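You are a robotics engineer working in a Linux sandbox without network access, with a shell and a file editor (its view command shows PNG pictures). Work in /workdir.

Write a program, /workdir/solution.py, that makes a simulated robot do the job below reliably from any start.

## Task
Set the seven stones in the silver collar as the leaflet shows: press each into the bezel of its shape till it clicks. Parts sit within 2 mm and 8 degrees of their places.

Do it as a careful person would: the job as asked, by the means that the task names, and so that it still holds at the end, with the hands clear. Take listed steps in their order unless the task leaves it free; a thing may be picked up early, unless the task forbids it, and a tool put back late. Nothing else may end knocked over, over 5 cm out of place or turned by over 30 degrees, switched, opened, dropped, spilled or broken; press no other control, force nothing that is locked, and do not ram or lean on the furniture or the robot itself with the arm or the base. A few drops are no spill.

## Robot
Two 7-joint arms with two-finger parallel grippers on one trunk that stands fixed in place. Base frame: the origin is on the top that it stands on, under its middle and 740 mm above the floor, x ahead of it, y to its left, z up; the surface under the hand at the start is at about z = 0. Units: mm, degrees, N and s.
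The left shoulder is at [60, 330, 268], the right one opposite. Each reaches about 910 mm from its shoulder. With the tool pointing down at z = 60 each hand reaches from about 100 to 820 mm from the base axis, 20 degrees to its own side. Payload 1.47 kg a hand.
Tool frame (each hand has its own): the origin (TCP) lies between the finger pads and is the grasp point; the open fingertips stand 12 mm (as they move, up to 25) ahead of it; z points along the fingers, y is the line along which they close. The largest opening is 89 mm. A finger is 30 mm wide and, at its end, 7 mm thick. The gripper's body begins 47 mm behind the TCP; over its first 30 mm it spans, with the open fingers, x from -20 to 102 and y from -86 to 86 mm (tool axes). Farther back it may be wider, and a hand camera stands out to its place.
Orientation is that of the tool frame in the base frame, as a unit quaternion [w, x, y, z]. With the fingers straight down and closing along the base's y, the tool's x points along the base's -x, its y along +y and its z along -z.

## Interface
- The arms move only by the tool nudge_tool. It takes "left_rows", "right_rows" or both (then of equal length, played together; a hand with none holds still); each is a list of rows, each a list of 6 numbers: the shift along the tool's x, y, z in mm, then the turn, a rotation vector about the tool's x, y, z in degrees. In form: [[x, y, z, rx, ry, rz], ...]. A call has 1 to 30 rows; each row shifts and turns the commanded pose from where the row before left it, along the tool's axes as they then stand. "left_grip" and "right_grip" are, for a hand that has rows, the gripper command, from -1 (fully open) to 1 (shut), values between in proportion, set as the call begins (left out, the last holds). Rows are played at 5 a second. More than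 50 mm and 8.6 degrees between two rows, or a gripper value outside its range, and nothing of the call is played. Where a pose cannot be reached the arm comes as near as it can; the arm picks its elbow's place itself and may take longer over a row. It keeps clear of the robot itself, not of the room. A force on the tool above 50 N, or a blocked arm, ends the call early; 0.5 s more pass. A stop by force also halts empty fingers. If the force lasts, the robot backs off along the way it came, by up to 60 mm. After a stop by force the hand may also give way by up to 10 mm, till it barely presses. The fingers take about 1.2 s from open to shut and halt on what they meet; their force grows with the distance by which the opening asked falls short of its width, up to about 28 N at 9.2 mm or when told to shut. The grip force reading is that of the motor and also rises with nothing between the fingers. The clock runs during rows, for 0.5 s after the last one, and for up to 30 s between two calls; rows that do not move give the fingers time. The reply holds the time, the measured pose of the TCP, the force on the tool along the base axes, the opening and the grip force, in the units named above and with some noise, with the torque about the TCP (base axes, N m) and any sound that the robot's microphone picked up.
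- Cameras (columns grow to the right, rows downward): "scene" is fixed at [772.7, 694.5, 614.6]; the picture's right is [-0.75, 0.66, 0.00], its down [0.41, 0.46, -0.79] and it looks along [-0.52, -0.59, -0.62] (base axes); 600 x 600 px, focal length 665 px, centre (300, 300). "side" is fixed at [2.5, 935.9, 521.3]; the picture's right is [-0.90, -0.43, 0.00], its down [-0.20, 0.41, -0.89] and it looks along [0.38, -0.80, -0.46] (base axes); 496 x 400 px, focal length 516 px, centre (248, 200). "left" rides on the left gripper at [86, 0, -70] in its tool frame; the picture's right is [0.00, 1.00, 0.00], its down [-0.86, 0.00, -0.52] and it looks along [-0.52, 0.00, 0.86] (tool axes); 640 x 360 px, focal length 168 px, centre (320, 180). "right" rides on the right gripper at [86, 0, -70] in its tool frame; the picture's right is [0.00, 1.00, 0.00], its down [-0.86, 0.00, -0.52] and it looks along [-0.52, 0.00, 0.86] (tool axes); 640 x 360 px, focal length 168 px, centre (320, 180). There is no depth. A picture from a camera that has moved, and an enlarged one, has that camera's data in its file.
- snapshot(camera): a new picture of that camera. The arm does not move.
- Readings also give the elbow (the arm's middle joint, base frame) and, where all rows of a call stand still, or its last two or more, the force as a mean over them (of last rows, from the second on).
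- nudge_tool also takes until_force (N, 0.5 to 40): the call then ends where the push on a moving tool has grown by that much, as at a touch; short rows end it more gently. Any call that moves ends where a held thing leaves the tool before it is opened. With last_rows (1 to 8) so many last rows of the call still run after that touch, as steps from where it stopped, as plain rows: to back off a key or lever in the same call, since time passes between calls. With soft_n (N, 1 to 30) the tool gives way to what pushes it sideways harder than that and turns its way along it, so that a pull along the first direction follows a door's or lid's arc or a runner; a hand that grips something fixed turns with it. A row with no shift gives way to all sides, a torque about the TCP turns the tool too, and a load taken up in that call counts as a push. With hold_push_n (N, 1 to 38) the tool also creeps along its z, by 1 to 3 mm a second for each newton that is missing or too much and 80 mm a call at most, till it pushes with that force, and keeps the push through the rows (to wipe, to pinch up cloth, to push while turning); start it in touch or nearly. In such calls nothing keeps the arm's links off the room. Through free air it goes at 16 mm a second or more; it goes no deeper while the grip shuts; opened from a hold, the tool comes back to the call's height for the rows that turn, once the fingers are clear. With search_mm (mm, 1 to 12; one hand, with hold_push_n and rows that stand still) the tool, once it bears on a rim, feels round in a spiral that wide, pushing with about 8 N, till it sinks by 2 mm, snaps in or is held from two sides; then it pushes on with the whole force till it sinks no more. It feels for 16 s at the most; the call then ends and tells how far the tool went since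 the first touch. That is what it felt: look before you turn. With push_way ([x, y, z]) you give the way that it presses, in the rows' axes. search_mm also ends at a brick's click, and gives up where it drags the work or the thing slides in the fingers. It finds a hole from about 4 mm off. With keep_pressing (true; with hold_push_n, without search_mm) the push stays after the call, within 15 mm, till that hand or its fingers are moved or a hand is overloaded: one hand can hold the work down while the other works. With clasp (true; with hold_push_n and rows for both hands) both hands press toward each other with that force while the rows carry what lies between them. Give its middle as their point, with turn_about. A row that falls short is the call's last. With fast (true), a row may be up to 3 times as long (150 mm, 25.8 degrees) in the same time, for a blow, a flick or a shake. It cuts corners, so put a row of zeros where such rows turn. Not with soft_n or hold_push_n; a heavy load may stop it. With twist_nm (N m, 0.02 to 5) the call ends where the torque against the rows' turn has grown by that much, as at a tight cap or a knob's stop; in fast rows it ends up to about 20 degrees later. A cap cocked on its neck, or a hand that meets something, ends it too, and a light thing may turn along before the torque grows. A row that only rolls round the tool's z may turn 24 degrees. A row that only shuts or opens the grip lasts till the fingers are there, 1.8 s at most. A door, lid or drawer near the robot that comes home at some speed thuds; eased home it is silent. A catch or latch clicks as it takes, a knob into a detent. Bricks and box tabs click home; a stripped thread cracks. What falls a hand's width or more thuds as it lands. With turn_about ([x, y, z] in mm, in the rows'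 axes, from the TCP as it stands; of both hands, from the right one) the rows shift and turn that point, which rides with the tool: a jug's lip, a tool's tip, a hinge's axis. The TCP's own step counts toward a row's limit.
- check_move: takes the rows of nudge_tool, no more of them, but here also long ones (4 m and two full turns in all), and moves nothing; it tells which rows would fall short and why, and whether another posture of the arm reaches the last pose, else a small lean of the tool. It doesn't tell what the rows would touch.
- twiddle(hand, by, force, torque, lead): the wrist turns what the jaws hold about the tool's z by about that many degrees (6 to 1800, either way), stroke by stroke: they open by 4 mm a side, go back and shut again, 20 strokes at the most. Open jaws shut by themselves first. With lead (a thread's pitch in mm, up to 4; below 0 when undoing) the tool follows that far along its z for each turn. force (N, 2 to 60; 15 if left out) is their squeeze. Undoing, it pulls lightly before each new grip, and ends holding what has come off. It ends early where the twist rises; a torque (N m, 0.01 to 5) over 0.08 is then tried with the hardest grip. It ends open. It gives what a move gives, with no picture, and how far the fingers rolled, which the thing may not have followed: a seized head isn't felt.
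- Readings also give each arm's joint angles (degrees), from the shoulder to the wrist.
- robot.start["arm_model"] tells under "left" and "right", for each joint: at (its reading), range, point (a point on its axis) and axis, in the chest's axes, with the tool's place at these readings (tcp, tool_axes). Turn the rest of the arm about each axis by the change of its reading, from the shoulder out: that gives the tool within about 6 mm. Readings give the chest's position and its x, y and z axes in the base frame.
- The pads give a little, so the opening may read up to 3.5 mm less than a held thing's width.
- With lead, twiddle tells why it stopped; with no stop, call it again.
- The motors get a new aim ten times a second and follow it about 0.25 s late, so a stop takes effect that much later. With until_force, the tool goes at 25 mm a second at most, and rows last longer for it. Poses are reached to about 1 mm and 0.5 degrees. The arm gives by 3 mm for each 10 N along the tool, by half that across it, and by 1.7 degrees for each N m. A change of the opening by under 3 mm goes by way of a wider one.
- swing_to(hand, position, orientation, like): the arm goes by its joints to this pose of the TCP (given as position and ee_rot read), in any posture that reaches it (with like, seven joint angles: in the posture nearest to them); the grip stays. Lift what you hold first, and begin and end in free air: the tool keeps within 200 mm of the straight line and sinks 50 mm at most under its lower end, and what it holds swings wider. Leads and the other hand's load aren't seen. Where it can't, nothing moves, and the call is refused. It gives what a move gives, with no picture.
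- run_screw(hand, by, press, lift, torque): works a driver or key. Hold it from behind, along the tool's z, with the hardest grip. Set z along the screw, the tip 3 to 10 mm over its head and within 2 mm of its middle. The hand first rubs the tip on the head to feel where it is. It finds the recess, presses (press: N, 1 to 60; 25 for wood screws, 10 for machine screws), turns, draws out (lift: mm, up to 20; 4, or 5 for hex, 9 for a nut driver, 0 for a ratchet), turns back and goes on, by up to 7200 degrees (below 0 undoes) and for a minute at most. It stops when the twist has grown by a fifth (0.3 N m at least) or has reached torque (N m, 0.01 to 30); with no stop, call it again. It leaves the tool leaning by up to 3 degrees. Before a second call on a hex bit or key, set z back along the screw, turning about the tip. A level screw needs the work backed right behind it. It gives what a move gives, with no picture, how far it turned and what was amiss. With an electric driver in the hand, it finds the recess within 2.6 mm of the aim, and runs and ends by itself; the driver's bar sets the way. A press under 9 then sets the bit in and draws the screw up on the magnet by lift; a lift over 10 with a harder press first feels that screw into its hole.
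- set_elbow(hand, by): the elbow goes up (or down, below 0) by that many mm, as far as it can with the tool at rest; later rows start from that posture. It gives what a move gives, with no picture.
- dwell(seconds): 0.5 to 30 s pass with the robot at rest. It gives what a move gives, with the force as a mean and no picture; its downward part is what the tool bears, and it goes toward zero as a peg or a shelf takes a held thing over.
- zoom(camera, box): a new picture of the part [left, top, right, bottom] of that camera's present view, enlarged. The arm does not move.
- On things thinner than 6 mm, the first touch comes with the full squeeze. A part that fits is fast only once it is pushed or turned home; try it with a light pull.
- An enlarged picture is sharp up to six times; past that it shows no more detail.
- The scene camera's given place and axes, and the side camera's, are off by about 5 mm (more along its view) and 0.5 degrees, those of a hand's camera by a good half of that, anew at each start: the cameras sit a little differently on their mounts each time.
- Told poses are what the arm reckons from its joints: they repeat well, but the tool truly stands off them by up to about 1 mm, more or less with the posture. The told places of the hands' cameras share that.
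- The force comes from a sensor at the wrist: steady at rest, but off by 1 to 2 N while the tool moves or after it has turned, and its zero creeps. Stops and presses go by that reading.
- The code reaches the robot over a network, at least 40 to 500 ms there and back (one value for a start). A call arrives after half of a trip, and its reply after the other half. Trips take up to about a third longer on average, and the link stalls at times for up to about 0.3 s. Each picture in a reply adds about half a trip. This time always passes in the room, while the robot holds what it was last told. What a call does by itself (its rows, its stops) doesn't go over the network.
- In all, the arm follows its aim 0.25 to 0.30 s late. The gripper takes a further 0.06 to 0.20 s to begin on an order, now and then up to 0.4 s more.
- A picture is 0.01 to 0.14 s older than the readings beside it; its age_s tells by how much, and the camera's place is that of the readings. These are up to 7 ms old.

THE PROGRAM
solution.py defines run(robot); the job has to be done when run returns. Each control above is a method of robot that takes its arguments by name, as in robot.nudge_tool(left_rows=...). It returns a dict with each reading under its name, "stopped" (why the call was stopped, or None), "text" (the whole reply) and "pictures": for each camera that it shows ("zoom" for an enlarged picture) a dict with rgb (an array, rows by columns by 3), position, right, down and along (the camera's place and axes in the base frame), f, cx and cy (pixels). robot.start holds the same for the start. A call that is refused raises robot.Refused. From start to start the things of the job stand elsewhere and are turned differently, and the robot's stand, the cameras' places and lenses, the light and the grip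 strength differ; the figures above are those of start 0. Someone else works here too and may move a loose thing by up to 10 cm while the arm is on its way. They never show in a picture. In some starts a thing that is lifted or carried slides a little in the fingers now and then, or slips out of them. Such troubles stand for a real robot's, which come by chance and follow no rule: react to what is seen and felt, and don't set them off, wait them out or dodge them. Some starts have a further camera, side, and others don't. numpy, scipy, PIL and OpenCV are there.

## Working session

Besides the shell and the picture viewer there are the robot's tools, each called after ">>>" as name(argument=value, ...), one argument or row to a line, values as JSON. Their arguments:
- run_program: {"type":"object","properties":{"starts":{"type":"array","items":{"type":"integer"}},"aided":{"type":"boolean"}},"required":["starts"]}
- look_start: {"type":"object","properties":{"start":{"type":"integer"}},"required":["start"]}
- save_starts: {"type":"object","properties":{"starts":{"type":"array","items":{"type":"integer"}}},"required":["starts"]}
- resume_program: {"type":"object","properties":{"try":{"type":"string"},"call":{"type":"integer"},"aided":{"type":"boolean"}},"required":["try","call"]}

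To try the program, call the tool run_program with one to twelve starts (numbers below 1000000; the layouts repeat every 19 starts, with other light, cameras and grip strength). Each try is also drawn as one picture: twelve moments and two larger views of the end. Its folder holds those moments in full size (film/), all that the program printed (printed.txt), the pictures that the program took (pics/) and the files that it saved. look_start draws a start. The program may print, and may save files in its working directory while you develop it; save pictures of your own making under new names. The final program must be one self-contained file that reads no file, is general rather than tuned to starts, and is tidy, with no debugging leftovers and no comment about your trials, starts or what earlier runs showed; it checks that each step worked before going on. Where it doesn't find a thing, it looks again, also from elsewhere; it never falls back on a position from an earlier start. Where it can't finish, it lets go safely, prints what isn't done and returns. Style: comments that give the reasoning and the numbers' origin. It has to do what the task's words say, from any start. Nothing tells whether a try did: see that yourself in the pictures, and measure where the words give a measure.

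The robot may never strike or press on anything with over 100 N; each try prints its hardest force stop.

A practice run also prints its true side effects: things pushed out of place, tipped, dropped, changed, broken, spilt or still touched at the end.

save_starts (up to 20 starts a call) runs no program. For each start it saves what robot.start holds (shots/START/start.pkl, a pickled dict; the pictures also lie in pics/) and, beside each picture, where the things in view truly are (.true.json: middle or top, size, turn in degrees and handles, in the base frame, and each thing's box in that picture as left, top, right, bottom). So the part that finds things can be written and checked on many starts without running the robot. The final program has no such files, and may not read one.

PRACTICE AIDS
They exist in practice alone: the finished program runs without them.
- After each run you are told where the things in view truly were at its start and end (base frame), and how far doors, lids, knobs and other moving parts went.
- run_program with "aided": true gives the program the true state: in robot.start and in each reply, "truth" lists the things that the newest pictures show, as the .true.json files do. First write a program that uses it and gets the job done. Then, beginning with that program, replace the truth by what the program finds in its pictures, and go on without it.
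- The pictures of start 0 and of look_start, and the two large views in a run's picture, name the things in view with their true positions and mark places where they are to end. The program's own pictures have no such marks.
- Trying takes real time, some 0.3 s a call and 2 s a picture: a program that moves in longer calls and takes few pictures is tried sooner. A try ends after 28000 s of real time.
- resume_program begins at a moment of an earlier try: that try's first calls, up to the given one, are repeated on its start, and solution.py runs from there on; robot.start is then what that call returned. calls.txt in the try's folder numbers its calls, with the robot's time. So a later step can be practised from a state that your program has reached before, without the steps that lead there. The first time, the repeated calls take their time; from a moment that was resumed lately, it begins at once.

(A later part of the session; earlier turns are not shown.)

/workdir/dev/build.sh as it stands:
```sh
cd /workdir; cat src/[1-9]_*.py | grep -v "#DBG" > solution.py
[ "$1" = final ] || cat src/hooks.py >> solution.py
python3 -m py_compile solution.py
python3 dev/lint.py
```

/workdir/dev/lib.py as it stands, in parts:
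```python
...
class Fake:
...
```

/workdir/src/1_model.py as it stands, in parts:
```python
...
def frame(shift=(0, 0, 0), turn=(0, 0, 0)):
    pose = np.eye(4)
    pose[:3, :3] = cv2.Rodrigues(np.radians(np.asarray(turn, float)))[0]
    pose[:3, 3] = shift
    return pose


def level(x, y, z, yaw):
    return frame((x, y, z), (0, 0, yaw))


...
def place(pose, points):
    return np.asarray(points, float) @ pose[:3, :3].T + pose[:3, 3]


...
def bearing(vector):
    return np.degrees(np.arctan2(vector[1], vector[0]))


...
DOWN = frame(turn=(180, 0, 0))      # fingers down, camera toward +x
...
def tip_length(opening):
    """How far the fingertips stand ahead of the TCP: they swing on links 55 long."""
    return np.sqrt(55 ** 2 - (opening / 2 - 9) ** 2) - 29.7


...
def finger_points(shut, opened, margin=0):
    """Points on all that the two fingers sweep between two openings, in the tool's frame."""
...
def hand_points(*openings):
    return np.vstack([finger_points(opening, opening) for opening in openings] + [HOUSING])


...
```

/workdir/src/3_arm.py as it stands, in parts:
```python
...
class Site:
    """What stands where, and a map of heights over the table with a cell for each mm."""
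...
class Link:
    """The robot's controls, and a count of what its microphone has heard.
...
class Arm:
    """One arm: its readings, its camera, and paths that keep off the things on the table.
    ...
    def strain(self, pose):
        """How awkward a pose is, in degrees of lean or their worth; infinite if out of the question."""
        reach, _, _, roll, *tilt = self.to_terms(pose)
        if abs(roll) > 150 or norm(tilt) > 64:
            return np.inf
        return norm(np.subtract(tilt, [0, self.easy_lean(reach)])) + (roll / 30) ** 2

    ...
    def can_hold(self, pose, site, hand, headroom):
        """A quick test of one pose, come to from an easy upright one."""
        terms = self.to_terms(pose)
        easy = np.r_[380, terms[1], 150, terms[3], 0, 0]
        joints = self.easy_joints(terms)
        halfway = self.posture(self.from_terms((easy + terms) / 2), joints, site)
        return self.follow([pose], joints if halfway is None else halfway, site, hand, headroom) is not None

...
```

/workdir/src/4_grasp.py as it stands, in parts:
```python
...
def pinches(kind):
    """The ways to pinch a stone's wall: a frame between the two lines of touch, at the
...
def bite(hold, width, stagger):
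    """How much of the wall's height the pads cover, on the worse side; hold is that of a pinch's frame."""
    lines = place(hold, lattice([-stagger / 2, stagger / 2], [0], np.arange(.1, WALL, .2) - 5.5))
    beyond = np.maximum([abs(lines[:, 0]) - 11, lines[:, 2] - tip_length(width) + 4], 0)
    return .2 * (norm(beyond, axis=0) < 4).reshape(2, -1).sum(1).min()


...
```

```bash
cd /workdir; bash dev/build.sh; cd dev; cat lib.py; cat > t22.py <<'E'
from lib import *
R=Fake(2);a=Arm(Link(R),'left')
Arm.confirms=lambda s,p:all(norm(q[:2,3]-s.shoulder)>79 for q in p);Arm.raise_elbow=lambda s:None
site=Site(level(251,120,24,0),level(483,189,0,0),[a.shoulder])
kind='oval';p=level(63,258,0,-119)
for middle,width,stagger in pinches(kind):
  for lean in range(-60,61,5):
    axes = DOWN @ frame(turn=(0, lean, 0)) @ frame((0, 0, -tip_length(width)))
    if a.strain(p@middle@axes)>90: continue
    for aside in (0,4,-4,7,-7,10,-10):
      for depth in (3.8, 2.6, 1.4, .3, -.6):
        tool = axes @ frame((aside, 0, depth + stagger / 2 * abs(axes[0, 2])));T=p@middle@tool
        b=bite(inv(tool),width,stagger)
        if b<1.9 or norm(T[:2,3]-a.shoulder)<80: continue
        if place(T,finger_points(width,width+5,1.2))[:,2].min()<.8: continue
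        P=place(T,hand_points(width+5));r=norm(P[:,:2]-a.shoulder,axis=1)-np.interp(P[:, 2], [9, 11, 25, 60], [65, 54, 54, 88])
        r2=norm(P[:,:2]-a.shoulder,axis=1)-np.interp(P[:, 2], [25, 60], [54, 88])
        if r2.min()>0: print(round(r.min(),1),round(r2.min(),1),round(bearing(T[:,0])),lean,aside,depth,round(b,1),width,round(stagger,1),'minz',P[:,2].min().round(1),a.can_hold(T,site,hand_points(width+5),0),round(a.strain(T)))
E
python3 t22.py | head -70
```

```text
import pickle,sys,glob,numpy as np,cv2
sys.path.insert(0,'/workdir/dev')
from sheet import sheet
exec(''.join(open(f).read() for f in sorted(glob.glob('/workdir/src/[1-9]_*.py'))))
np.set_printoptions(precision=2,suppress=True,linewidth=200)
def load(run,start='*'):
    d=glob.glob(f'/workdir/runs/{int(run):03d}_start{start}')[0]
    rec,data=pickle.load(open(d+'/rec.pkl','rb'))
    return rec,data
def pic(rec,n,c='zoom'):
    p=dict(rec[n][2]['pictures'][c]);p['rgb']=cv2.imdecode(p['rgb'],1);return p
class Fake:
    def __init__(s,start): s.start=pickle.load(open(f'/workdir/shots/{start}/start.pkl','rb'))

def tool(r,h):
    w,x,y,z=r[h+'_ee_rot'];return frame(r[h+'_position'],Rotation.from_quat([x,y,z,w]).as_rotvec(degrees=True))
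def views_of(rec,d):
    out=[]
    for n,args,hid in d['views']:
        p=pic(rec,n);v=View(p,*args);v.rgb=p['rgb'];v.n=n;v.hidden=np.unpackbits(hid).reshape(360,640)>0;out.append(v)
    return out
def draw(v,bodies,im=None,c=(255,255,255)):
    im=v.rgb.copy() if im is None else im
    for b in bodies: cv2.polylines(im,[cv2.convexHull((v.project(b)*16).round().astype(np.int32))],True,c,1,cv2.LINE_AA,4)
    return im
-0.2 0.3 -104 -55 -10 0.3 3.4 20.6 4.6 minz -28.8 False 18
3.2 3.2 -89 -50 -10 -0.6 2.0 22.2 7.4 minz -17.7 False 8
1.9 1.9 -89 -45 -10 -0.6 2.0 22.2 7.4 minz -6.3 False 3
```

>>> run_program(
  starts=[1005,1024,1009,1020,1021,1022,1023,1025,1026,1027,1028,1029],
  aided=true,
)

```text
start 1005: the program ran to its end; ended at 528 s after 418 calls; force stops 0; side effects: none; picture: runs/026_start1005/film.png
truly, at the start (base frame, mm): teardrop stone middle [190.0, 146.0, 6.0], turned -20.0 degrees; oval stone middle [729.0, -83.0, 6.0], turned 177.0 degrees; oval stone middle [346.0, 204.0, 6.0], turned -16.0 degrees; square stone middle [467.0, 131.0, 6.0], turned -64.0 degrees; square stone middle [227.0, -122.0, 9.0], turned 57.0 degrees; round stone middle [727.0, 168.0, 6.0], turned 173.0 degrees; round stone middle [800.0, -13.0, 11.0], turned -88.0 degrees; silver collar middle [520.0, -13.0, 25.0], turned 180.0 degrees; leaflet middle [614.0, -243.0, 133.0], turned -175.0 degrees; beige stone mat middle [291.0, -44.0, 3.0], turned -170.0 degrees; beige stone mat middle [733.0, 44.0, 3.0], turned -174.0 degrees
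truly, at the end (base frame, mm): teardrop stone middle [522.0, 54.0, 31.0], turned 179.0 degrees; oval stone middle [563.0, 40.0, 31.0], turned 180.0 degrees; oval stone middle [481.0, 41.0, 31.0], turned 0.0 degrees; square stone middle [455.0, 13.0, 31.0], turned -1.0 degrees; square stone middle [589.0, 12.0, 31.0], turned 90.0 degrees; round stone middle [598.0, -20.0, 31.0], turned 154.0 degrees; round stone middle [445.0, -19.0, 31.0], turned -73.0 degrees; leaflet middle [614.0, -243.0, 133.0], turned -175.0 degrees
Trying again: the right arm touched something.
Trying again: the round stone is not where it was expected.
All seven stones are set.

start 1024: the program ran to its end; ended at 522 s after 409 calls; force stops 0; side effects: none; picture: runs/026_start1024/film.png
truly, at the start (base frame, mm): teardrop stone middle [190.0, 146.0, 6.0], turned -20.0 degrees; oval stone middle [729.0, -83.0, 6.0], turned 177.0 degrees; oval stone middle [346.0, 204.0, 6.0], turned -16.0 degrees; square stone middle [467.0, 131.0, 6.0], turned -64.0 degrees; square stone middle [227.0, -122.0, 9.0], turned 57.0 degrees; round stone middle [727.0, 168.0, 6.0], turned 173.0 degrees; round stone middle [800.0, -13.0, 11.0], turned -88.0 degrees; beige stone mat middle [291.0, -44.0, 3.0], turned -170.0 degrees; silver collar middle [520.0, -13.0, 25.0], turned 180.0 degrees; leaflet middle [614.0, -243.0, 133.0], turned -175.0 degrees
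truly, at the end (base frame, mm): teardrop stone middle [522.0, 54.0, 31.0], turned 179.0 degrees; oval stone middle [563.0, 40.0, 31.0], turned 180.0 degrees; oval stone middle [481.0, 40.0, 31.0], turned 0.0 degrees; square stone middle [454.0, 13.0, 31.0], turned 0.0 degrees; square stone middle [588.0, 12.0, 31.0], turned 90.0 degrees; round stone middle [598.0, -20.0, 31.0], turned 143.0 degrees; round stone middle [445.0, -19.0, 31.0], turned -72.0 degrees; leaflet middle [614.0, -243.0, 133.0], turned -175.0 degrees
Trying again: the oval stone is no longer in the fingers.
Trying again: the oval stone is not where it was expected.
Trying again: the right arm touched something.
All seven stones are set.

start 1009: the program ran to its end; ended at 567 s after 417 calls; force stops 0; side effects: none; picture: runs/026_start1009/film.png
truly, at the start (base frame, mm): teardrop stone middle [201.0, -63.0, 11.0], turned -12.0 degrees; oval stone middle [104.0, 192.0, 6.0], turned -17.0 degrees; oval stone middle [285.0, -149.0, 10.0], turned 52.0 degrees; square stone middle [153.0, 237.0, 6.0], turned -55.0 degrees; square stone middle [265.0, -96.0, 10.0], turned 33.0 degrees; round stone middle [157.0, 329.0, 6.0], turned 81.0 degrees; round stone middle [189.0, 169.0, 6.0], turned 112.0 degrees; silver collar middle [313.0, 120.0, 25.0], turned -90.0 degrees; leaflet middle [580.0, 189.0, 133.0], turned -90.0 degrees; beige stone mat middle [193.0, -120.0, 3.0], turned -58.0 degrees; beige stone mat middle [290.0, 355.0, 3.0], turned -90.0 degrees
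truly, at the end (base frame, mm): teardrop stone middle [247.0, 122.0, 31.0], turned -90.0 degrees; oval stone middle [261.0, 163.0, 31.0], turned 90.0 degrees; oval stone middle [260.0, 81.0, 31.0], turned 90.0 degrees; square stone middle [290.0, 188.0, 31.0], turned -91.0 degrees; square stone middle [288.0, 54.0, 31.0], turned -1.0 degrees; round stone middle [319.0, 44.0, 31.0], turned 35.0 degrees; round stone middle [322.0, 197.0, 31.0], turned 126.0 degrees; beige stone mat middle [290.0, 355.0, 3.0], turned -90.0 degrees
Trying again: the left hand finds no grip on the round stone.
Trying again: the left hand finds no grip on the round stone.
All seven stones are set.

start 1020: the program ran to its end; ended at 494 s after 366 calls; force stops 0; side effects: none; picture: runs/026_start1020/film.png
truly, at the start (base frame, mm): teardrop stone middle [192.0, 60.0, 6.0], turned 94.0 degrees; oval stone middle [379.0, 354.0, 6.0], turned -107.0 degrees; oval stone middle [332.0, -334.0, 10.0], turned -43.0 degrees; square stone middle [302.0, 394.0, 6.0], turned 110.0 degrees; square stone middle [562.0, -252.0, 6.0], turned 58.0 degrees; round stone middle [392.0, 277.0, 11.0], turned -70.0 degrees; round stone middle [449.0, 345.0, 6.0], turned -81.0 degrees; leaflet middle [612.0, 39.0, 133.0], turned -87.0 degrees; beige stone mat middle [337.0, 240.0, 3.0], turned -97.0 degrees; silver collar middle [363.0, 20.0, 25.0], turned -90.0 degrees; beige stone mat middle [356.0, -254.0, 3.0], turned -82.0 degrees; green stock tub middle [681.0, 420.0, 35.0], turned -90.0 degrees
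truly, at the end (base frame, mm): teardrop stone middle [297.0, 21.0, 31.0], turned -89.0 degrees; oval stone middle [311.0, 61.0, 31.0], turned -90.0 degrees; oval stone middle [310.0, -20.0, 31.0], turned -90.0 degrees; square stone middle [339.0, 87.0, 31.0], turned 89.0 degrees; square stone middle [338.0, -47.0, 31.0], turned 89.0 degrees; round stone middle [370.0, -56.0, 31.0], turned -140.0 degrees; round stone middle [371.0, 96.0, 31.0], turned -140.0 degrees
Trying again: the round stone is no longer in the fingers.
Trying again: the round stone is no longer in the fingers.
Trying again: the round stone is not where it was expected.
All seven stones are set.

start 1021: the program ran to its end; ended at 728 s after 618 calls; force stops 0; side effects: none; picture: runs/026_start1021/film.png
truly, at the start (base frame, mm): teardrop stone middle [290.0, -276.0, 11.0], turned 88.0 degrees; oval stone middle [200.0, 190.0, 11.0], turned -163.0 degrees; oval stone middle [230.0, -366.0, 10.0], turned 179.0 degrees; square stone middle [125.0, 188.0, 10.0], turned 175.0 degrees; square stone middle [277.0, -376.0, 11.0], turned -103.0 degrees; round stone middle [317.0, 209.0, 6.0], turned 131.0 degrees; round stone middle [124.0, 106.0, 11.0], turned 132.0 degrees; leaflet middle [580.0, -68.0, 133.0], turned -92.0 degrees; silver collar middle [313.0, -80.0, 25.0], turned -90.0 degrees
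truly, at the end (base frame, mm): teardrop stone middle [247.0, -80.0, 31.0], turned -91.0 degrees; oval stone middle [261.0, -39.0, 31.0], turned -89.0 degrees; oval stone middle [261.0, -121.0, 31.0], turned -89.0 degrees; square stone middle [289.0, -13.0, 31.0], turned -180.0 degrees; square stone middle [289.0, -147.0, 31.0], turned -90.0 degrees; round stone middle [321.0, -156.0, 31.0], turned -31.0 degrees; round stone middle [321.0, -4.0, 31.0], turned 149.0 degrees; beige stone mat middle [318.0, -357.0, 3.0], turned -117.0 degrees
Trying again: the teardrop stone is no longer in the fingers.
Trying again: the teardrop stone is not where it was expected.
Trying again: the oval stone is no longer in the fingers.
Trying again: the oval stone is not where it was expected.
Trying again: the round stone is no longer in the fingers.
Trying again: the round stone is not where it was expected.
Trying again: the round stone's outline is unclear.
Trying again: the round stone is no longer in the fingers.
Trying again: the round stone is not where it was expected.
All seven stones are set.

start 1022: the program ran to its end; ended at 579 s after 469 calls; force stops 0; side effects: none; picture: runs/026_start1022/film.png
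truly, at the start (base frame, mm): teardrop stone middle [405.0, -235.0, 6.0], turned 45.0 degrees; oval stone middle [216.0, 213.0, 6.0], turned 86.0 degrees; oval stone middle [208.0, -61.0, 6.0], turned -11.0 degrees; square stone middle [482.0, 202.0, 6.0], turned 115.0 degrees; square stone middle [287.0, -277.0, 10.0], turned 57.0 degrees; round stone middle [206.0, 173.0, 6.0], turned -97.0 degrees; round stone middle [424.0, 236.0, 11.0], turned -165.0 degrees; leaflet middle [623.0, -9.0, 133.0], turned -92.0 degrees; silver collar middle [363.0, -30.0, 25.0], turned -90.0 degrees; beige stone mat middle [363.0, 231.0, 3.0], turned -109.0 degrees; beige stone mat middle [214.0, -259.0, 3.0], turned -106.0 degrees; green stock tub middle [681.0, 370.0, 35.0], turned -90.0 degrees; pink stock tub middle [661.0, 438.0, 35.0], turned -90.0 degrees
truly, at the end (base frame, mm): teardrop stone middle [297.0, -30.0, 31.0], turned -90.0 degrees; oval stone middle [311.0, 11.0, 31.0], turned 91.0 degrees; oval stone middle [310.0, -71.0, 31.0], turned -93.0 degrees; square stone middle [339.0, 37.0, 31.0], turned 0.0 degrees; square stone middle [338.0, -97.0, 31.0], turned 89.0 degrees; round stone middle [370.0, -106.0, 31.0], turned -97.0 degrees; round stone middle [371.0, 46.0, 31.0], turned 150.0 degrees
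Trying again: the teardrop stone is no longer in the fingers.
Trying again: the teardrop stone is not where it was expected.
All seven stones are set.

start 1023: the program ran to its end; ended at 503 s after 356 calls; force stops 0; side effects: none; picture: runs/026_start1023/film.png
truly, at the start (base frame, mm): teardrop stone middle [315.0, -80.0, 10.0], turned -156.0 degrees; oval stone middle [381.0, 344.0, 11.0], turned -74.0 degrees; oval stone middle [445.0, -181.0, 6.0], turned -166.0 degrees; square stone middle [500.0, 342.0, 6.0], turned -94.0 degrees; square stone middle [295.0, -221.0, 11.0], turned 56.0 degrees; round stone middle [338.0, 396.0, 11.0], turned -8.0 degrees; round stone middle [161.0, 272.0, 6.0], turned 65.0 degrees; silver collar middle [363.0, 70.0, 25.0], turned -90.0 degrees; leaflet middle [607.0, 62.0, 133.0], turned -96.0 degrees; beige stone mat middle [310.0, -157.0, 3.0], turned -82.0 degrees; beige stone mat middle [344.0, 328.0, 3.0], turned -89.0 degrees
truly, at the end (base frame, mm): teardrop stone middle [297.0, 70.0, 31.0], turned -91.0 degrees; oval stone middle [311.0, 111.0, 31.0], turned -89.0 degrees; oval stone middle [311.0, 29.0, 31.0], turned 89.0 degrees; square stone middle [339.0, 137.0, 31.0], turned 180.0 degrees; square stone middle [339.0, 3.0, 31.0], turned 89.0 degrees; round stone middle [371.0, 146.0, 31.0], turned -23.0 degrees; round stone middle [370.0, -6.0, 31.0], turned 50.0 degrees; beige stone mat middle [344.0, 328.0, 3.0], turned -89.0 degrees
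Trying again: the oval stone is no longer in the fingers.
Trying again: the oval stone is not where it was expected.
All seven stones are set.

start 1025: the program ran to its end; ended at 506 s after 433 calls; force stops 0; side effects: none; picture: runs/026_start1025/film.png
truly, at the start (base frame, mm): teardrop stone middle [438.0, -283.0, 6.0], turned 110.0 degrees; oval stone middle [209.0, 284.0, 6.0], turned 6.0 degrees; oval stone middle [334.0, -385.0, 6.0], turned 69.0 degrees; square stone middle [417.0, 240.0, 11.0], turned -39.0 degrees; square stone middle [368.0, -183.0, 11.0], turned -177.0 degrees; round stone middle [350.0, 183.0, 11.0], turned 124.0 degrees; round stone middle [122.0, 214.0, 6.0], turned -146.0 degrees; leaflet middle [603.0, -128.0, 133.0], turned -97.0 degrees; silver collar middle [363.0, -30.0, 25.0], turned -90.0 degrees; beige stone mat middle [357.0, 180.0, 3.0], turned -93.0 degrees; beige stone mat middle [305.0, -243.0, 3.0], turned -102.0 degrees
truly, at the end (base frame, mm): teardrop stone middle [297.0, -30.0, 31.0], turned -89.0 degrees; oval stone middle [311.0, 11.0, 31.0], turned 91.0 degrees; oval stone middle [311.0, -71.0, 31.0], turned 90.0 degrees; square stone middle [339.0, 37.0, 31.0], turned -90.0 degrees; square stone middle [339.0, -97.0, 31.0], turned 180.0 degrees; round stone middle [371.0, 46.0, 31.0], turned 155.0 degrees; round stone middle [370.0, -107.0, 31.0], turned -167.0 degrees
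Trying again: the round stone no longer lies as it was measured.
Trying again: the round stone is not where it was expected.
All seven stones are set.

start 1026: the program ran to its end; ended at 504 s after 374 calls; force stops 0; side effects: none; picture: runs/026_start1026/film.png
truly, at the start (base frame, mm): teardrop stone middle [461.0, -115.0, 11.0], turned 149.0 degrees; oval stone middle [454.0, 466.0, 6.0], turned -167.0 degrees; oval stone middle [369.0, -165.0, 10.0], turned 110.0 degrees; square stone middle [169.0, 432.0, 9.0], turned 1.0 degrees; square stone middle [223.0, 44.0, 6.0], turned -77.0 degrees; round stone middle [209.0, 198.0, 6.0], turned -171.0 degrees; round stone middle [186.0, 151.0, 6.0], turned 50.0 degrees; leaflet middle [597.0, 224.0, 133.0], turned -86.0 degrees; silver collar middle [363.0, 170.0, 25.0], turned -90.0 degrees; beige stone mat middle [412.0, -99.0, 3.0], turned -111.0 degrees; beige stone mat middle [254.0, 431.0, 3.0], turned -66.0 degrees
truly, at the end (base frame, mm): teardrop stone middle [297.0, 171.0, 31.0], turned -91.0 degrees; oval stone middle [311.0, 212.0, 31.0], turned 90.0 degrees; oval stone middle [311.0, 130.0, 31.0], turned 89.0 degrees; square stone middle [338.0, 104.0, 31.0], turned -90.0 degrees; square stone middle [339.0, 237.0, 31.0], turned -89.0 degrees; round stone middle [371.0, 247.0, 31.0], turned -125.0 degrees; round stone middle [370.0, 94.0, 31.0], turned 74.0 degrees; beige stone mat middle [254.0, 431.0, 3.0], turned -66.0 degrees
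All seven stones are set.

start 1027: the program ran to its end; ended at 593 s after 458 calls; force stops 0; side effects: none; picture: runs/026_start1027/film.png
truly, at the start (base frame, mm): teardrop stone middle [237.0, -420.0, 6.0], turned -162.0 degrees; oval stone middle [343.0, 257.0, 6.0], turned -119.0 degrees; oval stone middle [403.0, -244.0, 6.0], turned 134.0 degrees; square stone middle [115.0, 240.0, 6.0], turned 159.0 degrees; square stone middle [56.0, -173.0, 6.0], turned 52.0 degrees; round stone middle [233.0, 219.0, 11.0], turned -56.0 degrees; round stone middle [315.0, 176.0, 9.0], turned 34.0 degrees; leaflet middle [494.0, 77.0, 133.0], turned -85.0 degrees; silver collar middle [263.0, -30.0, 25.0], turned -90.0 degrees; beige stone mat middle [240.0, -265.0, 3.0], turned -90.0 degrees; beige stone mat middle [240.0, 205.0, 3.0], turned -90.0 degrees
truly, at the end (base frame, mm): teardrop stone middle [197.0, -31.0, 31.0], turned -88.0 degrees; oval stone middle [210.0, 10.0, 31.0], turned -88.0 degrees; oval stone middle [211.0, -72.0, 31.0], turned 89.0 degrees; square stone middle [238.0, 36.0, 31.0], turned -180.0 degrees; square stone middle [239.0, -98.0, 31.0], turned 0.0 degrees; round stone middle [271.0, -107.0, 31.0], turned -70.0 degrees; round stone middle [270.0, 46.0, 31.0], turned 167.0 degrees
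Trying again: the oval stone is no longer in the fingers.
All seven stones are set.

start 1028: the program ran to its end; ended at 695 s after 506 calls; force stops 0; side effects: none; picture: runs/026_start1028/film.png
truly, at the start (base frame, mm): teardrop stone middle [201.0, -63.0, 11.0], turned -12.0 degrees; oval stone middle [104.0, 192.0, 6.0], turned -17.0 degrees; oval stone middle [285.0, -149.0, 10.0], turned 52.0 degrees; square stone middle [153.0, 237.0, 6.0], turned -55.0 degrees; square stone middle [265.0, -96.0, 10.0], turned 33.0 degrees; round stone middle [157.0, 329.0, 6.0], turned 81.0 degrees; round stone middle [189.0, 169.0, 6.0], turned 112.0 degrees; silver collar middle [313.0, 120.0, 25.0], turned -90.0 degrees; leaflet middle [580.0, 189.0, 133.0], turned -90.0 degrees; beige stone mat middle [193.0, -120.0, 3.0], turned -58.0 degrees; beige stone mat middle [290.0, 355.0, 3.0], turned -90.0 degrees
truly, at the end (base frame, mm): teardrop stone middle [246.0, 121.0, 31.0], turned -90.0 degrees; oval stone middle [260.0, 80.0, 31.0], turned 90.0 degrees; oval stone middle [260.0, 162.0, 31.0], turned -90.0 degrees; square stone middle [288.0, 54.0, 31.0], turned -89.0 degrees; square stone middle [288.0, 188.0, 31.0], turned -89.0 degrees; round stone middle [320.0, 45.0, 31.0], turned 36.0 degrees; round stone middle [320.0, 197.0, 31.0], turned -98.0 degrees; beige stone mat middle [290.0, 355.0, 3.0], turned -90.0 degrees
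Trying again: the teardrop stone is no longer in the fingers.
Trying again: the square stone is no longer in the fingers.
Trying again: the square stone is not where it was expected.
Trying again: the left hand finds no grip on the round stone.
Trying again: the left hand finds no grip on the round stone.
All seven stones are set.

start 1029: the program ran to its end; ended at 494 s after 403 calls; force stops 0; side effects: none; picture: runs/026_start1029/film.png
truly, at the start (base frame, mm): teardrop stone middle [485.0, -258.0, 6.0], turned 9.0 degrees; oval stone middle [331.0, 117.0, 9.0], turned -66.0 degrees; oval stone middle [225.0, -130.0, 6.0], turned 91.0 degrees; square stone middle [381.0, 316.0, 6.0], turned 53.0 degrees; square stone middle [196.0, -195.0, 6.0], turned 118.0 degrees; round stone middle [131.0, 133.0, 6.0], turned -39.0 degrees; round stone middle [215.0, 283.0, 6.0], turned 165.0 degrees; beige stone mat middle [340.0, -265.0, 3.0], turned -90.0 degrees; silver collar middle [363.0, -30.0, 25.0], turned -90.0 degrees; leaflet middle [610.0, 16.0, 133.0], turned -95.0 degrees; beige stone mat middle [338.0, 195.0, 3.0], turned -92.0 degrees
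truly, at the end (base frame, mm): teardrop stone middle [297.0, -30.0, 31.0], turned -89.0 degrees; oval stone middle [311.0, 11.0, 31.0], turned 90.0 degrees; oval stone middle [311.0, -71.0, 31.0], turned 89.0 degrees; square stone middle [339.0, -97.0, 31.0], turned 0.0 degrees; square stone middle [339.0, 37.0, 31.0], turned 90.0 degrees; round stone middle [371.0, 46.0, 31.0], turned -24.0 degrees; round stone middle [371.0, -106.0, 31.0], turned 135.0 degrees
All seven stones are set.
```

```bash
cd /workdir; grep -n "harde\|leant" runs/026_*/log.txt | cut -c1-400; cat dev/lg; sed -n 1,96p src/hooks.py
```

```text
runs/026_start1024/log.txt:427:[367 471s]    . nudge r 10 {'right_grip': -1.0} [402.3, -250.8, 308.1] F [0.2, 0.0, 0.0] w 88.3 q [27, -26, -11, 128, -5, 77, 63] {'stopp': 'the arm was blocked (forearm on something outsid', 'the r': '', 'harde': '38 N', 'stops': 1}
runs/026_start1024/log.txt:429:[369 473s]    . nudge r 7 {'right_grip': -1.0} [340.0, -330.4, 420.7] F [-0.1, 0.1, 0.2] w 88.3 q [12, -35, -7, 116, -4, 99, 96] {'harde': '38 N', 'stops': 1}
runs/026_start1024/log.txt:430:[371 476s]    . nudge l 8 {'left_grip': -1.0} [540.6, 279.8, 249.9] F [0.0, -0.6, 0.1] w 89.0 q [7, 1, -1, 112, 0, 66, 84] {'harde': '38 N', 'stops': 1}
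runs/026_start1024/log.txt:431:[372 478s]    . nudge l 8 {'left_grip': -1.0} [730.3, 187.3, 80.8] F [0.0, -0.3, 0.1] w 89.0 q [11, 51, 2, 66, -2, 61, 80] {'harde': '38 N', 'stops': 1}
runs/026_start1024/log.txt:433:[376 481s]    . nudge l 7 {'left_grip': -1.0} [737.6, 177.3, 80.2] F [-0.2, -0.4, -0.2] w 89.0 q [7, 52, 9, 66, -8, 58, 40] {'harde': '38 N', 'stops': 1}
runs/026_start1024/log.txt:434:[377 483s]    . nudge l 6 {'left_grip': -1.0} [743.5, 167.9, 80.1] F [-0.1, -0.5, -0.2] w 89.0 q [4, 53, 15, 66, -14, 57, 7] {'harde': '38 N', 'stops': 1}
runs/026_start1024/log.txt:445:[380 486s]    . nudge l 1 {'left_grip': 0.37} [743.6, 168.2, 80.1] F [0.1, -0.4, -0.2] w 27.5 q [4, 52, 15, 66, -14, 57, 7] {'harde': '38 N', 'stops': 1}
runs/026_start1024/log.txt:446:[382 487s]    . nudge l 2 {'left_grip': 0.37} [726.7, 167.8, 69.9] F [0.0, -0.5, -0.1] w 27.5 q [5, 55, 16, 61, -14, 65, 5] {'harde': '38 N', 'stops': 1}
runs/026_start1024/log.txt:449:[384 490s]    . nudge l 12 {'until_force': 5} [726.5, 167.0, 34.4] F [0.0, 0.0, 0.0] w 27.5 q [6, 58, 14, 63, -15, 61, 6] {'harde': '38 N', 'stops': 1}
runs/026_start1024/log.txt:450:[385 491s]    . nudge l 3 {'until_force': 5} [726.3, 167.5, 30.2] F [0.0, 0.0, 0.1] w 27.5 q [5, 58, 15, 63, -14, 61, 5] {'harde': '38 N', 'stops': 1}
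runs/026_start1024/log.txt:451:[386 493s]    . nudge l 1 {'left_grip': 1.0} [726.5, 166.7, 30.6] F [0.0, -0.1, 0.2] w 17.6 q [5, 58, 15, 62, -14, 61, 5] {'harde': '38 N', 'stops': 1}
runs/026_start1024/log.txt:452:[387 494s]    . nudge l 5  [726.1, 167.3, 75.6] F [0.0, 0.1, -0.2] w 17.6 q [5, 55, 15, 61, -13, 66, 5] {'harde': '38 N', 'stops': 1}
runs/026_start1024/log.txt:453:[389 496s]    . nudge l 6  [659.2, 75.1, 76.5] F [0.1, 0.1, -0.1] w 17.6 q [10, 46, 19, 77, -16, 60, 2] {'harde': '38 N', 'stops': 1}
runs/026_start1024/log.txt:454:[390 498s]    . nudge l 6  [578.2, 0.5, 76.8] F [-0.1, 0.0, -0.3] w 17.6 q [14, 40, 23, 90, -18, 55, 0] {'harde': '38 N', 'stops': 1}
runs/026_start1024/log.txt:460:[392 500s]    . nudge l 6  [598.8, -19.7, 63.3] F [-0.2, -0.2, -0.1] w 17.6 q [17, 46, 22, 80, -19, 57, -2] {'harde': '38 N', 'stops': 1}
runs/026_start1024/log.txt:461:[393 502s]    . nudge l 3  [597.8, -18.9, 59.4] F [0.1, 0.0, -0.2] w 17.6 q [17, 46, 22, 81, -19, 56, -2] {'harde': '38 N', 'stops': 1}
runs/026_start1024/log.txt:462:[394 504s]    . nudge l 8 {'hold_push_n': 7} [597.6, -19.7, 54.4] F [-4.1, 2.8, 7.2] w 17.6 q [17, 47, 22, 81, -19, 56, -2] {'heard': 'snap', 'harde': '38 N', 'stops': 1}
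runs/026_start1024/log.txt:463:[395 505s]    . nudge l 1 {'left_grip': 0.49} [597.5, -19.7, 54.2] F [0.1, 0.0, 0.0] w 22.7 q [17, 47, 22, 81, -19, 56, -2] {'harde': '38 N', 'stops': 1}
runs/026_start1024/log.txt:464:[396 507s]    . nudge l 3  [597.5, -19.9, 76.7] F [0.1, 0.0, -0.1] w 22.7 q [17, 45, 22, 80, -18, 58, -2] {'harde': '38 N', 'stops': 1}
runs/026_start1024/log.txt:465:[397 508s]    . nudge l 1 {'left_grip': 1.0} [597.5, -19.8, 76.6] F [0.0, -0.1, -0.1] w 0.0 q [16, 45, 23, 81, -18, 58, -2] {'harde': '38 N', 'stops': 1}
runs/026_start1024/log.txt:466:[399 509s]    . nudge l 2 {'left_grip': 1.0} [596.4, -19.5, 69.5] F [0.1, 0.0, 0.0] w 0.0 q [17, 45, 22, 81, -19, 57, -2] {'harde': '38 N', 'stops': 1}
runs/026_start1024/log.txt:467:[400 511s]    . nudge l 4 {'until_force': 5} [596.6, -19.4, 61.4] F [-0.3, 0.0, 1.4] w 0.0 q [17, 46, 22, 81, -19, 56, -1] {'harde': '38 N', 'stops': 1}
runs/026_start1024/log.txt:468:[401 513s]    . nudge l 8 {'hold_push_n': 7} [596.8, -19.5, 61.3] F [-3.0, 2.2, 6.9] w 0.0 q [17, 46, 22, 81, -19, 56, -1] {'harde': '38 N', 'stops': 1}
runs/026_start1024/log.txt:469:[402 514s]    . nudge l 2  [596.5, -19.8, 75.5] F [0.0, -0.1, -0.2] w 0.0 q [17, 45, 22, 81, -18, 58, -2] {'harde': '38 N', 'stops': 1}
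runs/026_start1024/log.txt:471:[404 516s]    . nudge l 5 {'left_grip': -1.0} [488.0, 37.0, 114.0] F [-0.1, 0.0, -0.2] w 89.0 q [11, 19, 25, 115, -11, 49, 8] {'harde': '38 N', 'stops': 1}
runs/026_start1024/log.txt:473:[407 519s]    . nudge l 9 {'left_grip': -1.0} [440.9, 211.4, 267.7] F [-0.1, 0.1, -0.3] w 89.0 q [0, -16, 16, 126, 4, 69, 41] {'harde': '38 N', 'stops': 1}
runs/026_start1024/log.txt:474:[408 521s]    . nudge l 9 {'left_grip': -1.0} [340.8, 330.2, 419.9] F [0.0, -0.1, 0.1] w 89.0 q [-16, -35, 10, 116, 6, 99, 83] {'harde': '38 N', 'stops': 1}
runs/026_start1024/log.txt:475:[409 522s]    . set_e l 0 {'by': 150} [341.0, 330.0, 419.7] F [0.0, -0.1, 0.0] w 89.0 q [-16, -35, 10, 116, 6, 99, 83] {'left ': 'row 1', 'harde': '38 N', 'stops': 1}
#!/bin/bash
# lg run start [from to] : brief log, or full between call numbers
f=$(printf "/workdir/runs/%03d_start$2/log.txt" $1)
if [ -z "$3" ]; then grep -v '   \. \|  edges\| match \|] stones\|SETBACK in advance' $f | sed 's/array//g; s/np.float64//g; s/  */ /g' | cut -c1-${W:-190}
else awk -v a=$3 -v b=$4 '{n=substr($1,2)+0} n>=a && n<=b' $f | grep -v '  edges' | sed "s/array//g; s/np.float64//g; s/  */ /g; s/'//g; s/_grip//; s/ nudge//; s/stopped: stopped in row [0-9]* ([a-z ]*)://; s/; the commanded pose is now the measured one//; s/the [a-z]* tool went since the first touch*/went/; s/, or is held from two sides//" | cut -c1-${W:-260}; fi


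# ======== development hooks
import pickle as _pk, time as _time, traceback as _tb, os as _os
np.set_printoptions(precision=2, suppress=True, linewidth=200)
_LOG = open('log.txt', 'w'); _S = {'truth': {}, 't': 0, 'n': 0, 'rec': [], 'data': []}
def log(*a): print(f"[{_S['n']} {_S['t']:.0f}s]", *a, file=_LOG, flush=True)
def _strip(r):
    r = dict(r); r['pictures'] = {c: dict(p, rgb=cv2.imencode('.png', np.asarray(p['rgb']))[1]) for c, p in r.get('pictures', {}).items()}
    return r
class _Rec:
    def __init__(s, robot):
        s._r = robot; s.start = dict(robot.start)
        if 'left' not in s.start['pictures'] or 'right' not in s.start['pictures']: s.start['pictures'] = {c: robot.snapshot(camera=c)['pictures'][c] for c in ('left', 'right')}
        s.Refused = robot.Refused; _S['rec'].append(('start', {}, _strip(s.start))); _S['truth'] = s.start.get('truth') or []; _S['truth0'] = _S['truth']
    def __getattr__(s, name):
        def call(**k):
            _S['n'] += 1
            try: r = getattr(s._r, name)(**k)
            except s.Refused as e:
                log('REFUSED', name, e); _S['rec'].append((name, k, str(e))); raise
            _S['rec'].append((name, k, _strip(r))); _S['t'] = r.get('time', _S['t'])
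            if r.get('pictures'): _S['truth'] = r.get('truth') or []
            if name == 'check_move':
                if 'fall short' in r['text']: log('  check:', r['text'][:200])
            elif name != 'zoom':
                h = 'left' if 'left_rows' in k or k.get('hand') == 'left' else 'right'
                ex = {a[:5]: (b.split('): ')[-1][:48] if isinstance(b, str) else b) for a, b in r.items() if not (a.startswith(('left_', 'right_', 'stopped ')) or a in ('text', 'truth', 'pictures', 'time', 'chest position', 'chest axes') or 'allow' in a) and b is not None}
                log('   .', name[:5], h[0], len(k.get(h + '_rows', [])), {a: round(b, 2) for a, b in k.items() if isinstance(b, (int, float))} or '', r[h + '_position'], 'F', r[h + '_ft_force'], 'w', r[h + '_grip_width'], 'q', [round(x) for x in r[h + '_joint angles']], ex or '')
            elif r.get('heard'): log('heard', r['heard'])
            return r
        return call
def _true(name, p=None, key='truth'):
    c = [t for t in _S[key] if name in t['name']]
    return min(c, key=lambda t: 0 if p is None else norm(np.array(t['centre']) - p)) if c else None
def _cmp(kind, T):
    c = place(T, [-5 if kind == 'teardrop' else 0, 0, 6.3]); t = _true(kind, c)
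    s = f'{kind} {c} yaw {bearing(T[:, 0]):.1f} tilt {tilt_of(T):.1f}'
    if t: s += f" | err {c - t['centre']} dyaw {0 if kind == 'round' else wrap(bearing(T[:, 0]) - t['yaw'] - (45 if kind == 'square' else 90), SYMMETRY[kind]):.1f} truetilt {t['tilt']}"
    return s
_vi = View.__init__
def _vinit(s, picture, *a):
    _vi(s, picture, *a); s.n = _S['n']; s.args = a; s.rgb = picture['rgb']
View.__init__ = _vinit
def _wrap(owner, name, after):
    g = globals() if owner is None else None
    f = g[name] if g else getattr(owner, name, None)
    if f is None: return
    def w(*a, **k):
        t0 = _time.process_time()
        try: r = f(*a, **k)
        except Setback as e:
            log('SETBACK in', name, e); raise
        _S['cpu'] = round(_time.process_time() - t0, 1); after(r, *a, **k); return r
    if g: g[name] = w
    else: setattr(owner, name, w)
_wrap(None, 'best_match', lambda r, *a: log('  match', r[0][:3, 3], round(bearing(r[0][:, 0]), 1), round(r[1], 2), 'cpu', _S['cpu']))
def _lf(r, *a):
    t = _true('leaflet', key='truth0')
    if t and r is not None: log('leaflet err', place(r, [96.5, 0, 133]) - t['centre'], round(wrap(bearing(r[:, 0]) - 90 - t['yaw']), 1))
_wrap(None, 'find_leaflet', _lf)
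_wrap(None, 'fit_edges', lambda r, v, b, t, s, re, st: log('  gold' if st is gold_edge else '    edges', r[0][:9 if st is gold_edge else 6], round(r[1], 2)))
def _ms(r, views, kind, near, site, *a):
    log('STONE', _cmp(kind, r) if r is not None else (kind, near, None), 'cpu', _S['cpu'])
    i, j = site.cells(near)
    _S['data'].append(dict(views=[(v.n, v.args, np.packbits(v.hidden)) for v in views], kind=kind, near=near.copy(), truth=_true(kind, near), collar=site.collar, leaflet=site.leaflet, filled=[SEATS.index(s) for s in site.filled], result=r))
_wrap(None, 'measure_stone', _ms)
def _ns(r, site, *a, **k):
    out = []
    for s in site.stones:
        t = _true(s.kind, s.middle) ; out.append(f"{s.kind[:2]}({s.middle[0]:.0f},{s.middle[1]:.0f}) w{s.weight:.0f}" + (f" e{norm(s.middle - t['centre']):.0f}" if t else ''))
    log('stones', len(out), ', '.join(out))
_wrap(Site, 'note_stones', _ns)
_wrap(Job, 'calibrate', lambda r, job, arm: log('calib', r, arm.side, job.site.collar[:3, 3], round(bearing(job.site.collar[:, 0]), 2), step_between(np.eye(4), arm.mount)))
def _g(g): return f"hold {step_between(DOWN, g.hold)} w {g.width} open {g.opening} tooltilt {180 - tilt_of(g.tool):.0f}"
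_wrap(None, 'plan_setting', lambda r, k, p, arm, s: log('PLAN set', arm.side, r and (_g(r[0]), SEATS.index(r[1]), 'roll', round(arm.to_terms(r[0].tool)[3])), 'cpu', _S['cpu']))
_wrap(None, 'plan_laying', lambda r, k, p, arm, s: log('PLAN lay', arm.side, r and (_g(r[0]), arm.to_terms(r[0].tool), arm.to_terms(r[1])), 'cpu', _S['cpu']))
def _fe(r, v, b, t, s, re, st): _S['share'] = round(r[1], 2)
_wrap(None, 'fit_edges', _fe)
def _rs(r, view, kind, pose, **k):
    log('RECHECK', None if r is None else (step_between(inv(_S["tool"]) @ pose, inv(_S["tool"]) @ r)[5].round(1), _S["tool"][:3, :3].T @ (r - pose)[:3, 3], _cmp(kind, r)), _S['share'])
    _S['data'].append(dict(views=[(view.n, view.args, np.packbits(view.hidden))], kind=kind, pose=pose, result=r, tool=_S["tool"], truth=_true(kind, pose[:3, 3])))
_wrap(None, 'recheck_stone', _rs)
_wrap(Job, 'press_home', lambda r, job, stone, pose, seat: log('SET', seat.kind, SEATS.index(seat)))
_wrap(Job, 'line_up', lambda r, job, seat: log('goal', r[:3, 3]))
_wrap(Job, 'advance', lambda *a: None)
_wrap(Job, 'inspect', lambda r, job: log('inspect', r))
_wrap(Arm, 'look', lambda r, arm, p: _S.update(tool=arm.pose))
#MORE
_run = run
def run(robot):
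    t0 = _time.time()
    try: _run(_Rec(robot))
    except Exception: log('CRASH', _tb.format_exc()); print('CRASH')
    log('end real', round(_time.time() - t0), 'cpu', round(_time.process_time()))
    _pk.dump((_S['rec'], _S['data']), open('rec.pkl', 'wb'))
```

```bash
cd /workdir; dev/sp 26 1005; echo; dev/sp 26 1009 | tail -22
```

```text
[63] teardrop [189 146 6 ] yaw 69 tilt 0 | dyaw 0 T 0 
[64] PLAN lay left w 26 open 36 tt 5, [223, -53, 27, -26, 2, 4], [587, -38, 55, 83, -4, 0] 
[87] teardrop [522 -38 33 ] yaw -164 tilt 0 | dyaw 0 T 0 
[88] PLAN set left w 26 open 36 tt 0, 0, roll, 25 
[111] SET teardrop 0
[119] oval [345 204 6 ] yaw 73 tilt 0 | dyaw 0 T 0 
[120] PLAN set left w 19 open 29 tt 0, 2, roll, -83 
[142] SET oval 2
[158] oval [729 -83 6 ] yaw 86 tilt 0 | dyaw 0 T 0 
[159] PLAN set right w 19 open 29 tt 0, 1, roll, 66 
[166] !! right arm touched something
[176] oval [729 -83 6 ] yaw 87 tilt 0 | dyaw 0 T 0 
[177] PLAN set right w 19 open 29 tt 0, 1, roll, 67 
[200] SET oval 1
[214] square [466 131 6 ] yaw 71 tilt 0 | dyaw 0 T 0 
[215] PLAN set left w 20 open 30 tt 0, 4, roll, -83 
[237] SET square 4
[250] square [ 227 -121 9] yaw 10 tilt 22 | dyaw -2 T 21 
[251] PLAN lay right w 20 open 30 tt 3, [268, 50, 31, -40, 2, 1], [550, 32, 56, -2, 0, 14] 
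[274] square [519 -37 33 ] yaw 30 tilt 0 | dyaw 0 T 0 
[275] PLAN set right w 20 open 30 tt 0, 3, roll, -2 
[297] SET square 3
[305] round [800 -12 11 ] yaw -17 tilt 0 | dyaw 0 T 0 
[306] PLAN lay right w 18 open 28 tt 30, [802, 23, 36, 6, 3, -29 ], [541, 32, 58, -2, -1, -29] 
[328] round [520 -38 33 ] yaw -17 tilt 0 | dyaw 0 T 0 
[329] PLAN set right w 18 open 28 tt 0, 6, roll, -2 
[351] SET round 6
[358] !! round stone is not where it was expected
[366] round [804 145 6 ] yaw -10 tilt 0 | dyaw 0 T 0 
[367] PLAN lay left w 18 open 28 tt 20, [768, -13, 30, -1, 0, -20 ], [590, -38, 57, -6, -2, -19] 
[389] round [520 -37 33 ] yaw 0 tilt 0 | dyaw 0 T 0 
[390] PLAN set left w 18 open 28 tt 0, 5, roll, -7 
[412] SET round 5

[206] square [265 -95 10] yaw 80 tilt 20 | dyaw 2 T 19 
[207] PLAN set right w 20 open 30 tt 20, 4, roll, 31 
[229] SET square 4
[245] square [153 237 6 ] yaw 79 tilt 0 | dyaw 0 T 0 
[246] PLAN lay left w 20 open 30 tt 30, [133, -44, 31, 33, -16, 25], [352, -36, 58, 6, -3, 29] 
[267] square [337 120 33 ] yaw 59 tilt 0 | err [-1 0 0 ] dyaw 0 T 0 
[268] PLAN set left w 20 open 30 tt 0, 3, roll, 7 
[290] SET square 3
[299] round [189 169 6 ] yaw -3 tilt 0 | dyaw 0 T 0 
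[299] PLAN lay left None 
[299] !! left hand finds no grip on the round stone
[308] round [189 169 6 ] yaw 26 tilt 2 | dyaw 0 T 0 
[308] PLAN lay left None 
[308] !! left hand finds no grip on the round stone
[319] round [156 329 6 ] yaw 1 tilt 0 | dyaw 0 T 0 
[320] PLAN lay left w 18 open 28 tt 35, [101, 0, 29, 0, 0, 35 ], [353, -36, 57, 6, -4, 34] 
[343] round [338 120 33 ] yaw -11 tilt 0 | dyaw 0 T 0 
[344] PLAN set left w 18 open 28 tt 0, 6, roll, 7 
[366] SET round 6
[382] round [189 169 6 ] yaw 12 tilt 0 | dyaw 0 T 0 
[383] PLAN set right w 18 open 28 tt 0, 5, roll, -76 
[409] SET round 5
```

```bash
cd /workdir; W=330 dev/lg 26 1005 150 180; echo; W=330 dev/lg 26 1024 355 369
```

```text
[150 196s] . r 10 {right: -1.0} [554.5, -244.9, 279.1] F [0.5, -1.4, 2.4] w 88.8 q [-5, 0, 15, 110, 0, 64, 65] 
[151 199s] . r 10 {right: -1.0} [745.3, -91.8, 80.2] F [0.7, -1.8, 2.2] w 88.8 q [9, 53, 16, 68, -16, 49, 47] 
[152 199s] stones 5 ov(731,-84) w26 e4, ro(801,-11) w22 e3, sq(467,133) w39 e4, sq(231,-123) w10 e4, ro(724,169) w8 e4
[155 202s] . r 7 {right: -1.0} [741.7, -80.5, 80.4] F [0.7, -1.7, 2.3] w 88.8 q [6, 54, 23, 68, -24, 49, 8] 
[156 204s] . r 6 {right: -1.0} [738.5, -71.4, 80.1] F [0.8, -1.5, 2.1] w 88.8 q [2, 56, 30, 68, -32, 51, -24] 
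[157 205s] . set_e r 0 {by: 150} [738.7, -71.4, 80.2] F [0.8, -1.3, 2.4] w 88.8 q [5, 54, 25, 68, -26, 50, -26] {right: row 1}
[158 205s] STONE oval [729.52 -83.07 6.3 ] yaw 86.7 tilt 0.0 | err [ 0.52 -0.07 0.3 ] dyaw -0.3 truetilt 0 cpu 0.5
[159 205s] PLAN set right (hold [ -0. 0. -29.89 0. -0. 180. ] w 19.9 open 29.9 tooltilt 0, 1, roll, 66) cpu 0.1
[160 207s] . r 1 {right: 0.33} [738.7, -71.4, 80.1] F [0.8, -1.4, 2.3] w 30.0 q [5, 54, 25, 68, -26, 50, -26] 
[162 210s] . r 10 {right: 0.33} [457.1, -180.7, 259.5] F [0.4, -1.4, 1.8] w 30.0 q [-16, -16, 33, 126, 10, 63, -48] 
[163 212s] . r 10 {right: 0.33} [484.2, -170.1, 236.2] F [0.4, -1.4, 1.9] w 30.0 q [-12, -4, 32, 119, 2, 64, -51] 
[164 215s] . r 9 {right: 0.33} [729.0, -83.9, 69.6] F [0.5, -1.4, 1.7] w 30.0 q [11, 67, 26, 42, -24, 75, -59] 
[165 215s] RECHECK ((0.4), ([ 0.05, 0.05, -0. ]), oval [729.57 -83.02 6.3 ] yaw -92.9 tilt 0.0 | err [ 0.57 -0.02 0.3 ] dyaw 0.1 truetilt 0) 0.99
[166 218s] . r 11 {until_force: 5} [730.8, -83.5, 36.0] F [0.1, -0.1, 0.2] w 30.0 q [10, 69, 25, 43, -25, 71, -59] {the r: }
[166 218s] SETBACK in advance the right arm touched something
[167 220s] . r 4 [729.8, -83.1, 78.3] F [0.1, 0.0, 0.1] w 30.0 q [11, 67, 25, 41, -24, 76, -60] {the r: }
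[169 221s] . r 4 {right: -1.0} [726.6, -67.8, 80.0] F [0.0, 0.2, 0.2] w 88.8 q [4, 55, 28, 67, -28, 54, -66] 
[170 222s] . set_e r 0 {by: 150} [726.9, -67.9, 80.0] F [0.1, 0.1, 0.1] w 88.8 q [9, 53, 20, 68, -20, 52, -69] {right: row 1}
[171 222s] stones 5 ov(729,-81) w27 e4, ro(802,-12) w24 e3, sq(467,133) w39 e4, sq(231,-123) w10 e4, ro(724,169) w8 e4
[174 224s] . r 6 {right: -1.0} [735.1, -71.6, 80.8] F [0.2, -0.4, 0.6] w 88.8 q [13, 52, 13, 68, -13, 50, -33] 
[175 226s] . r 6 {right: -1.0} [742.6, -75.4, 79.6] F [0.3, -0.4, 1.1] w 88.8 q [17, 52, 5, 69, -5, 46, 3] 
[176 226s] STONE oval [729.77 -83.36 6.3 ] yaw 87.0 tilt 0.0 | err [ 0.77 -0.36 0.3 ] dyaw -0.0 truetilt 0 cpu 0.4
[177 226s] PLAN set right (hold [ -0. 0. -29.89 0. -0. 180. ] w 19.9 open 29.9 tooltilt 0, 1, roll, 67) cpu 0.0
[178 229s] . r 1 {right: 0.33} [742.9, -75.7, 79.2] F [0.4, -0.4, 1.0] w 30.0 q [17, 52, 5, 69, -5, 46, 3] 
[180 231s] . r 7 {right: 0.33} [735.2, -80.1, 103.8] F [0.0, -0.2, 0.6] w 30.0 q [14, 56, 12, 56, -11, 63, -32] 

[355 454s] . r 4 [444.3, -19.2, 59.0] F [0.0, 0.1, -0.2] w 17.9 q [49, 19, -10, 123, 6, 38, -12] 
[356 456s] . r 8 {hold_push_n: 7} [444.2, -19.3, 54.7] F [-2.5, -3.6, 7.1] w 17.9 q [49, 20, -10, 123, 6, 37, -12] {heard: snap}
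[357 458s] . r 1 {right: 0.48} [444.1, -19.4, 54.6] F [0.0, 0.0, 0.0] w 22.4 q [49, 20, -10, 123, 6, 37, -12] 
[358 459s] . r 3 [444.1, -19.2, 77.9] F [0.2, 0.1, -0.1] w 22.4 q [49, 17, -11, 123, 5, 40, -11] 
[359 460s] . r 1 {right: 1.0} [444.2, -19.2, 77.9] F [0.2, 0.0, 0.1] w 0.0 q [49, 17, -11, 123, 5, 40, -11] 
[361 461s] . r 2 {right: 1.0} [443.9, -20.6, 69.0] F [0.1, 0.1, -0.3] w 0.0 q [49, 18, -11, 122, 5, 40, -11] 
[362 463s] . r 4 {until_force: 5} [443.6, -21.0, 61.5] F [0.2, 0.0, 0.0] w 0.0 q [49, 19, -10, 123, 6, 39, -12] 
[363 465s] . r 8 {hold_push_n: 7} [444.0, -20.8, 60.2] F [-2.6, -2.1, 6.7] w 0.0 q [49, 19, -10, 123, 6, 38, -12] 
[364 466s] . r 2 [444.2, -20.8, 77.1] F [0.1, -0.1, 0.1] w 0.0 q [49, 17, -10, 123, 5, 40, -11] 
[364 466s] SET round 6
[366 469s] . r 10 {right: -1.0} [423.2, -202.2, 248.8] F [0.1, 0.0, -0.1] w 88.3 q [38, -18, -17, 131, -6, 66, 46] 
[367 471s] . r 10 {right: -1.0} [402.3, -250.8, 308.1] F [0.2, 0.0, 0.0] w 88.3 q [27, -26, -11, 128, -5, 77, 63] {stopp: the arm was blocked (forearm on something outsid, the r: , harde: 38 N, stops: 1}
[367 471s] SETBACK in advance the right arm touched something
[369 473s] . r 7 {right: -1.0} [340.0, -330.4, 420.7] F [-0.1, 0.1, 0.2] w 88.3 q [12, -35, -7, 116, -4, 99, 96] {harde: 38 N, stops: 1}
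```

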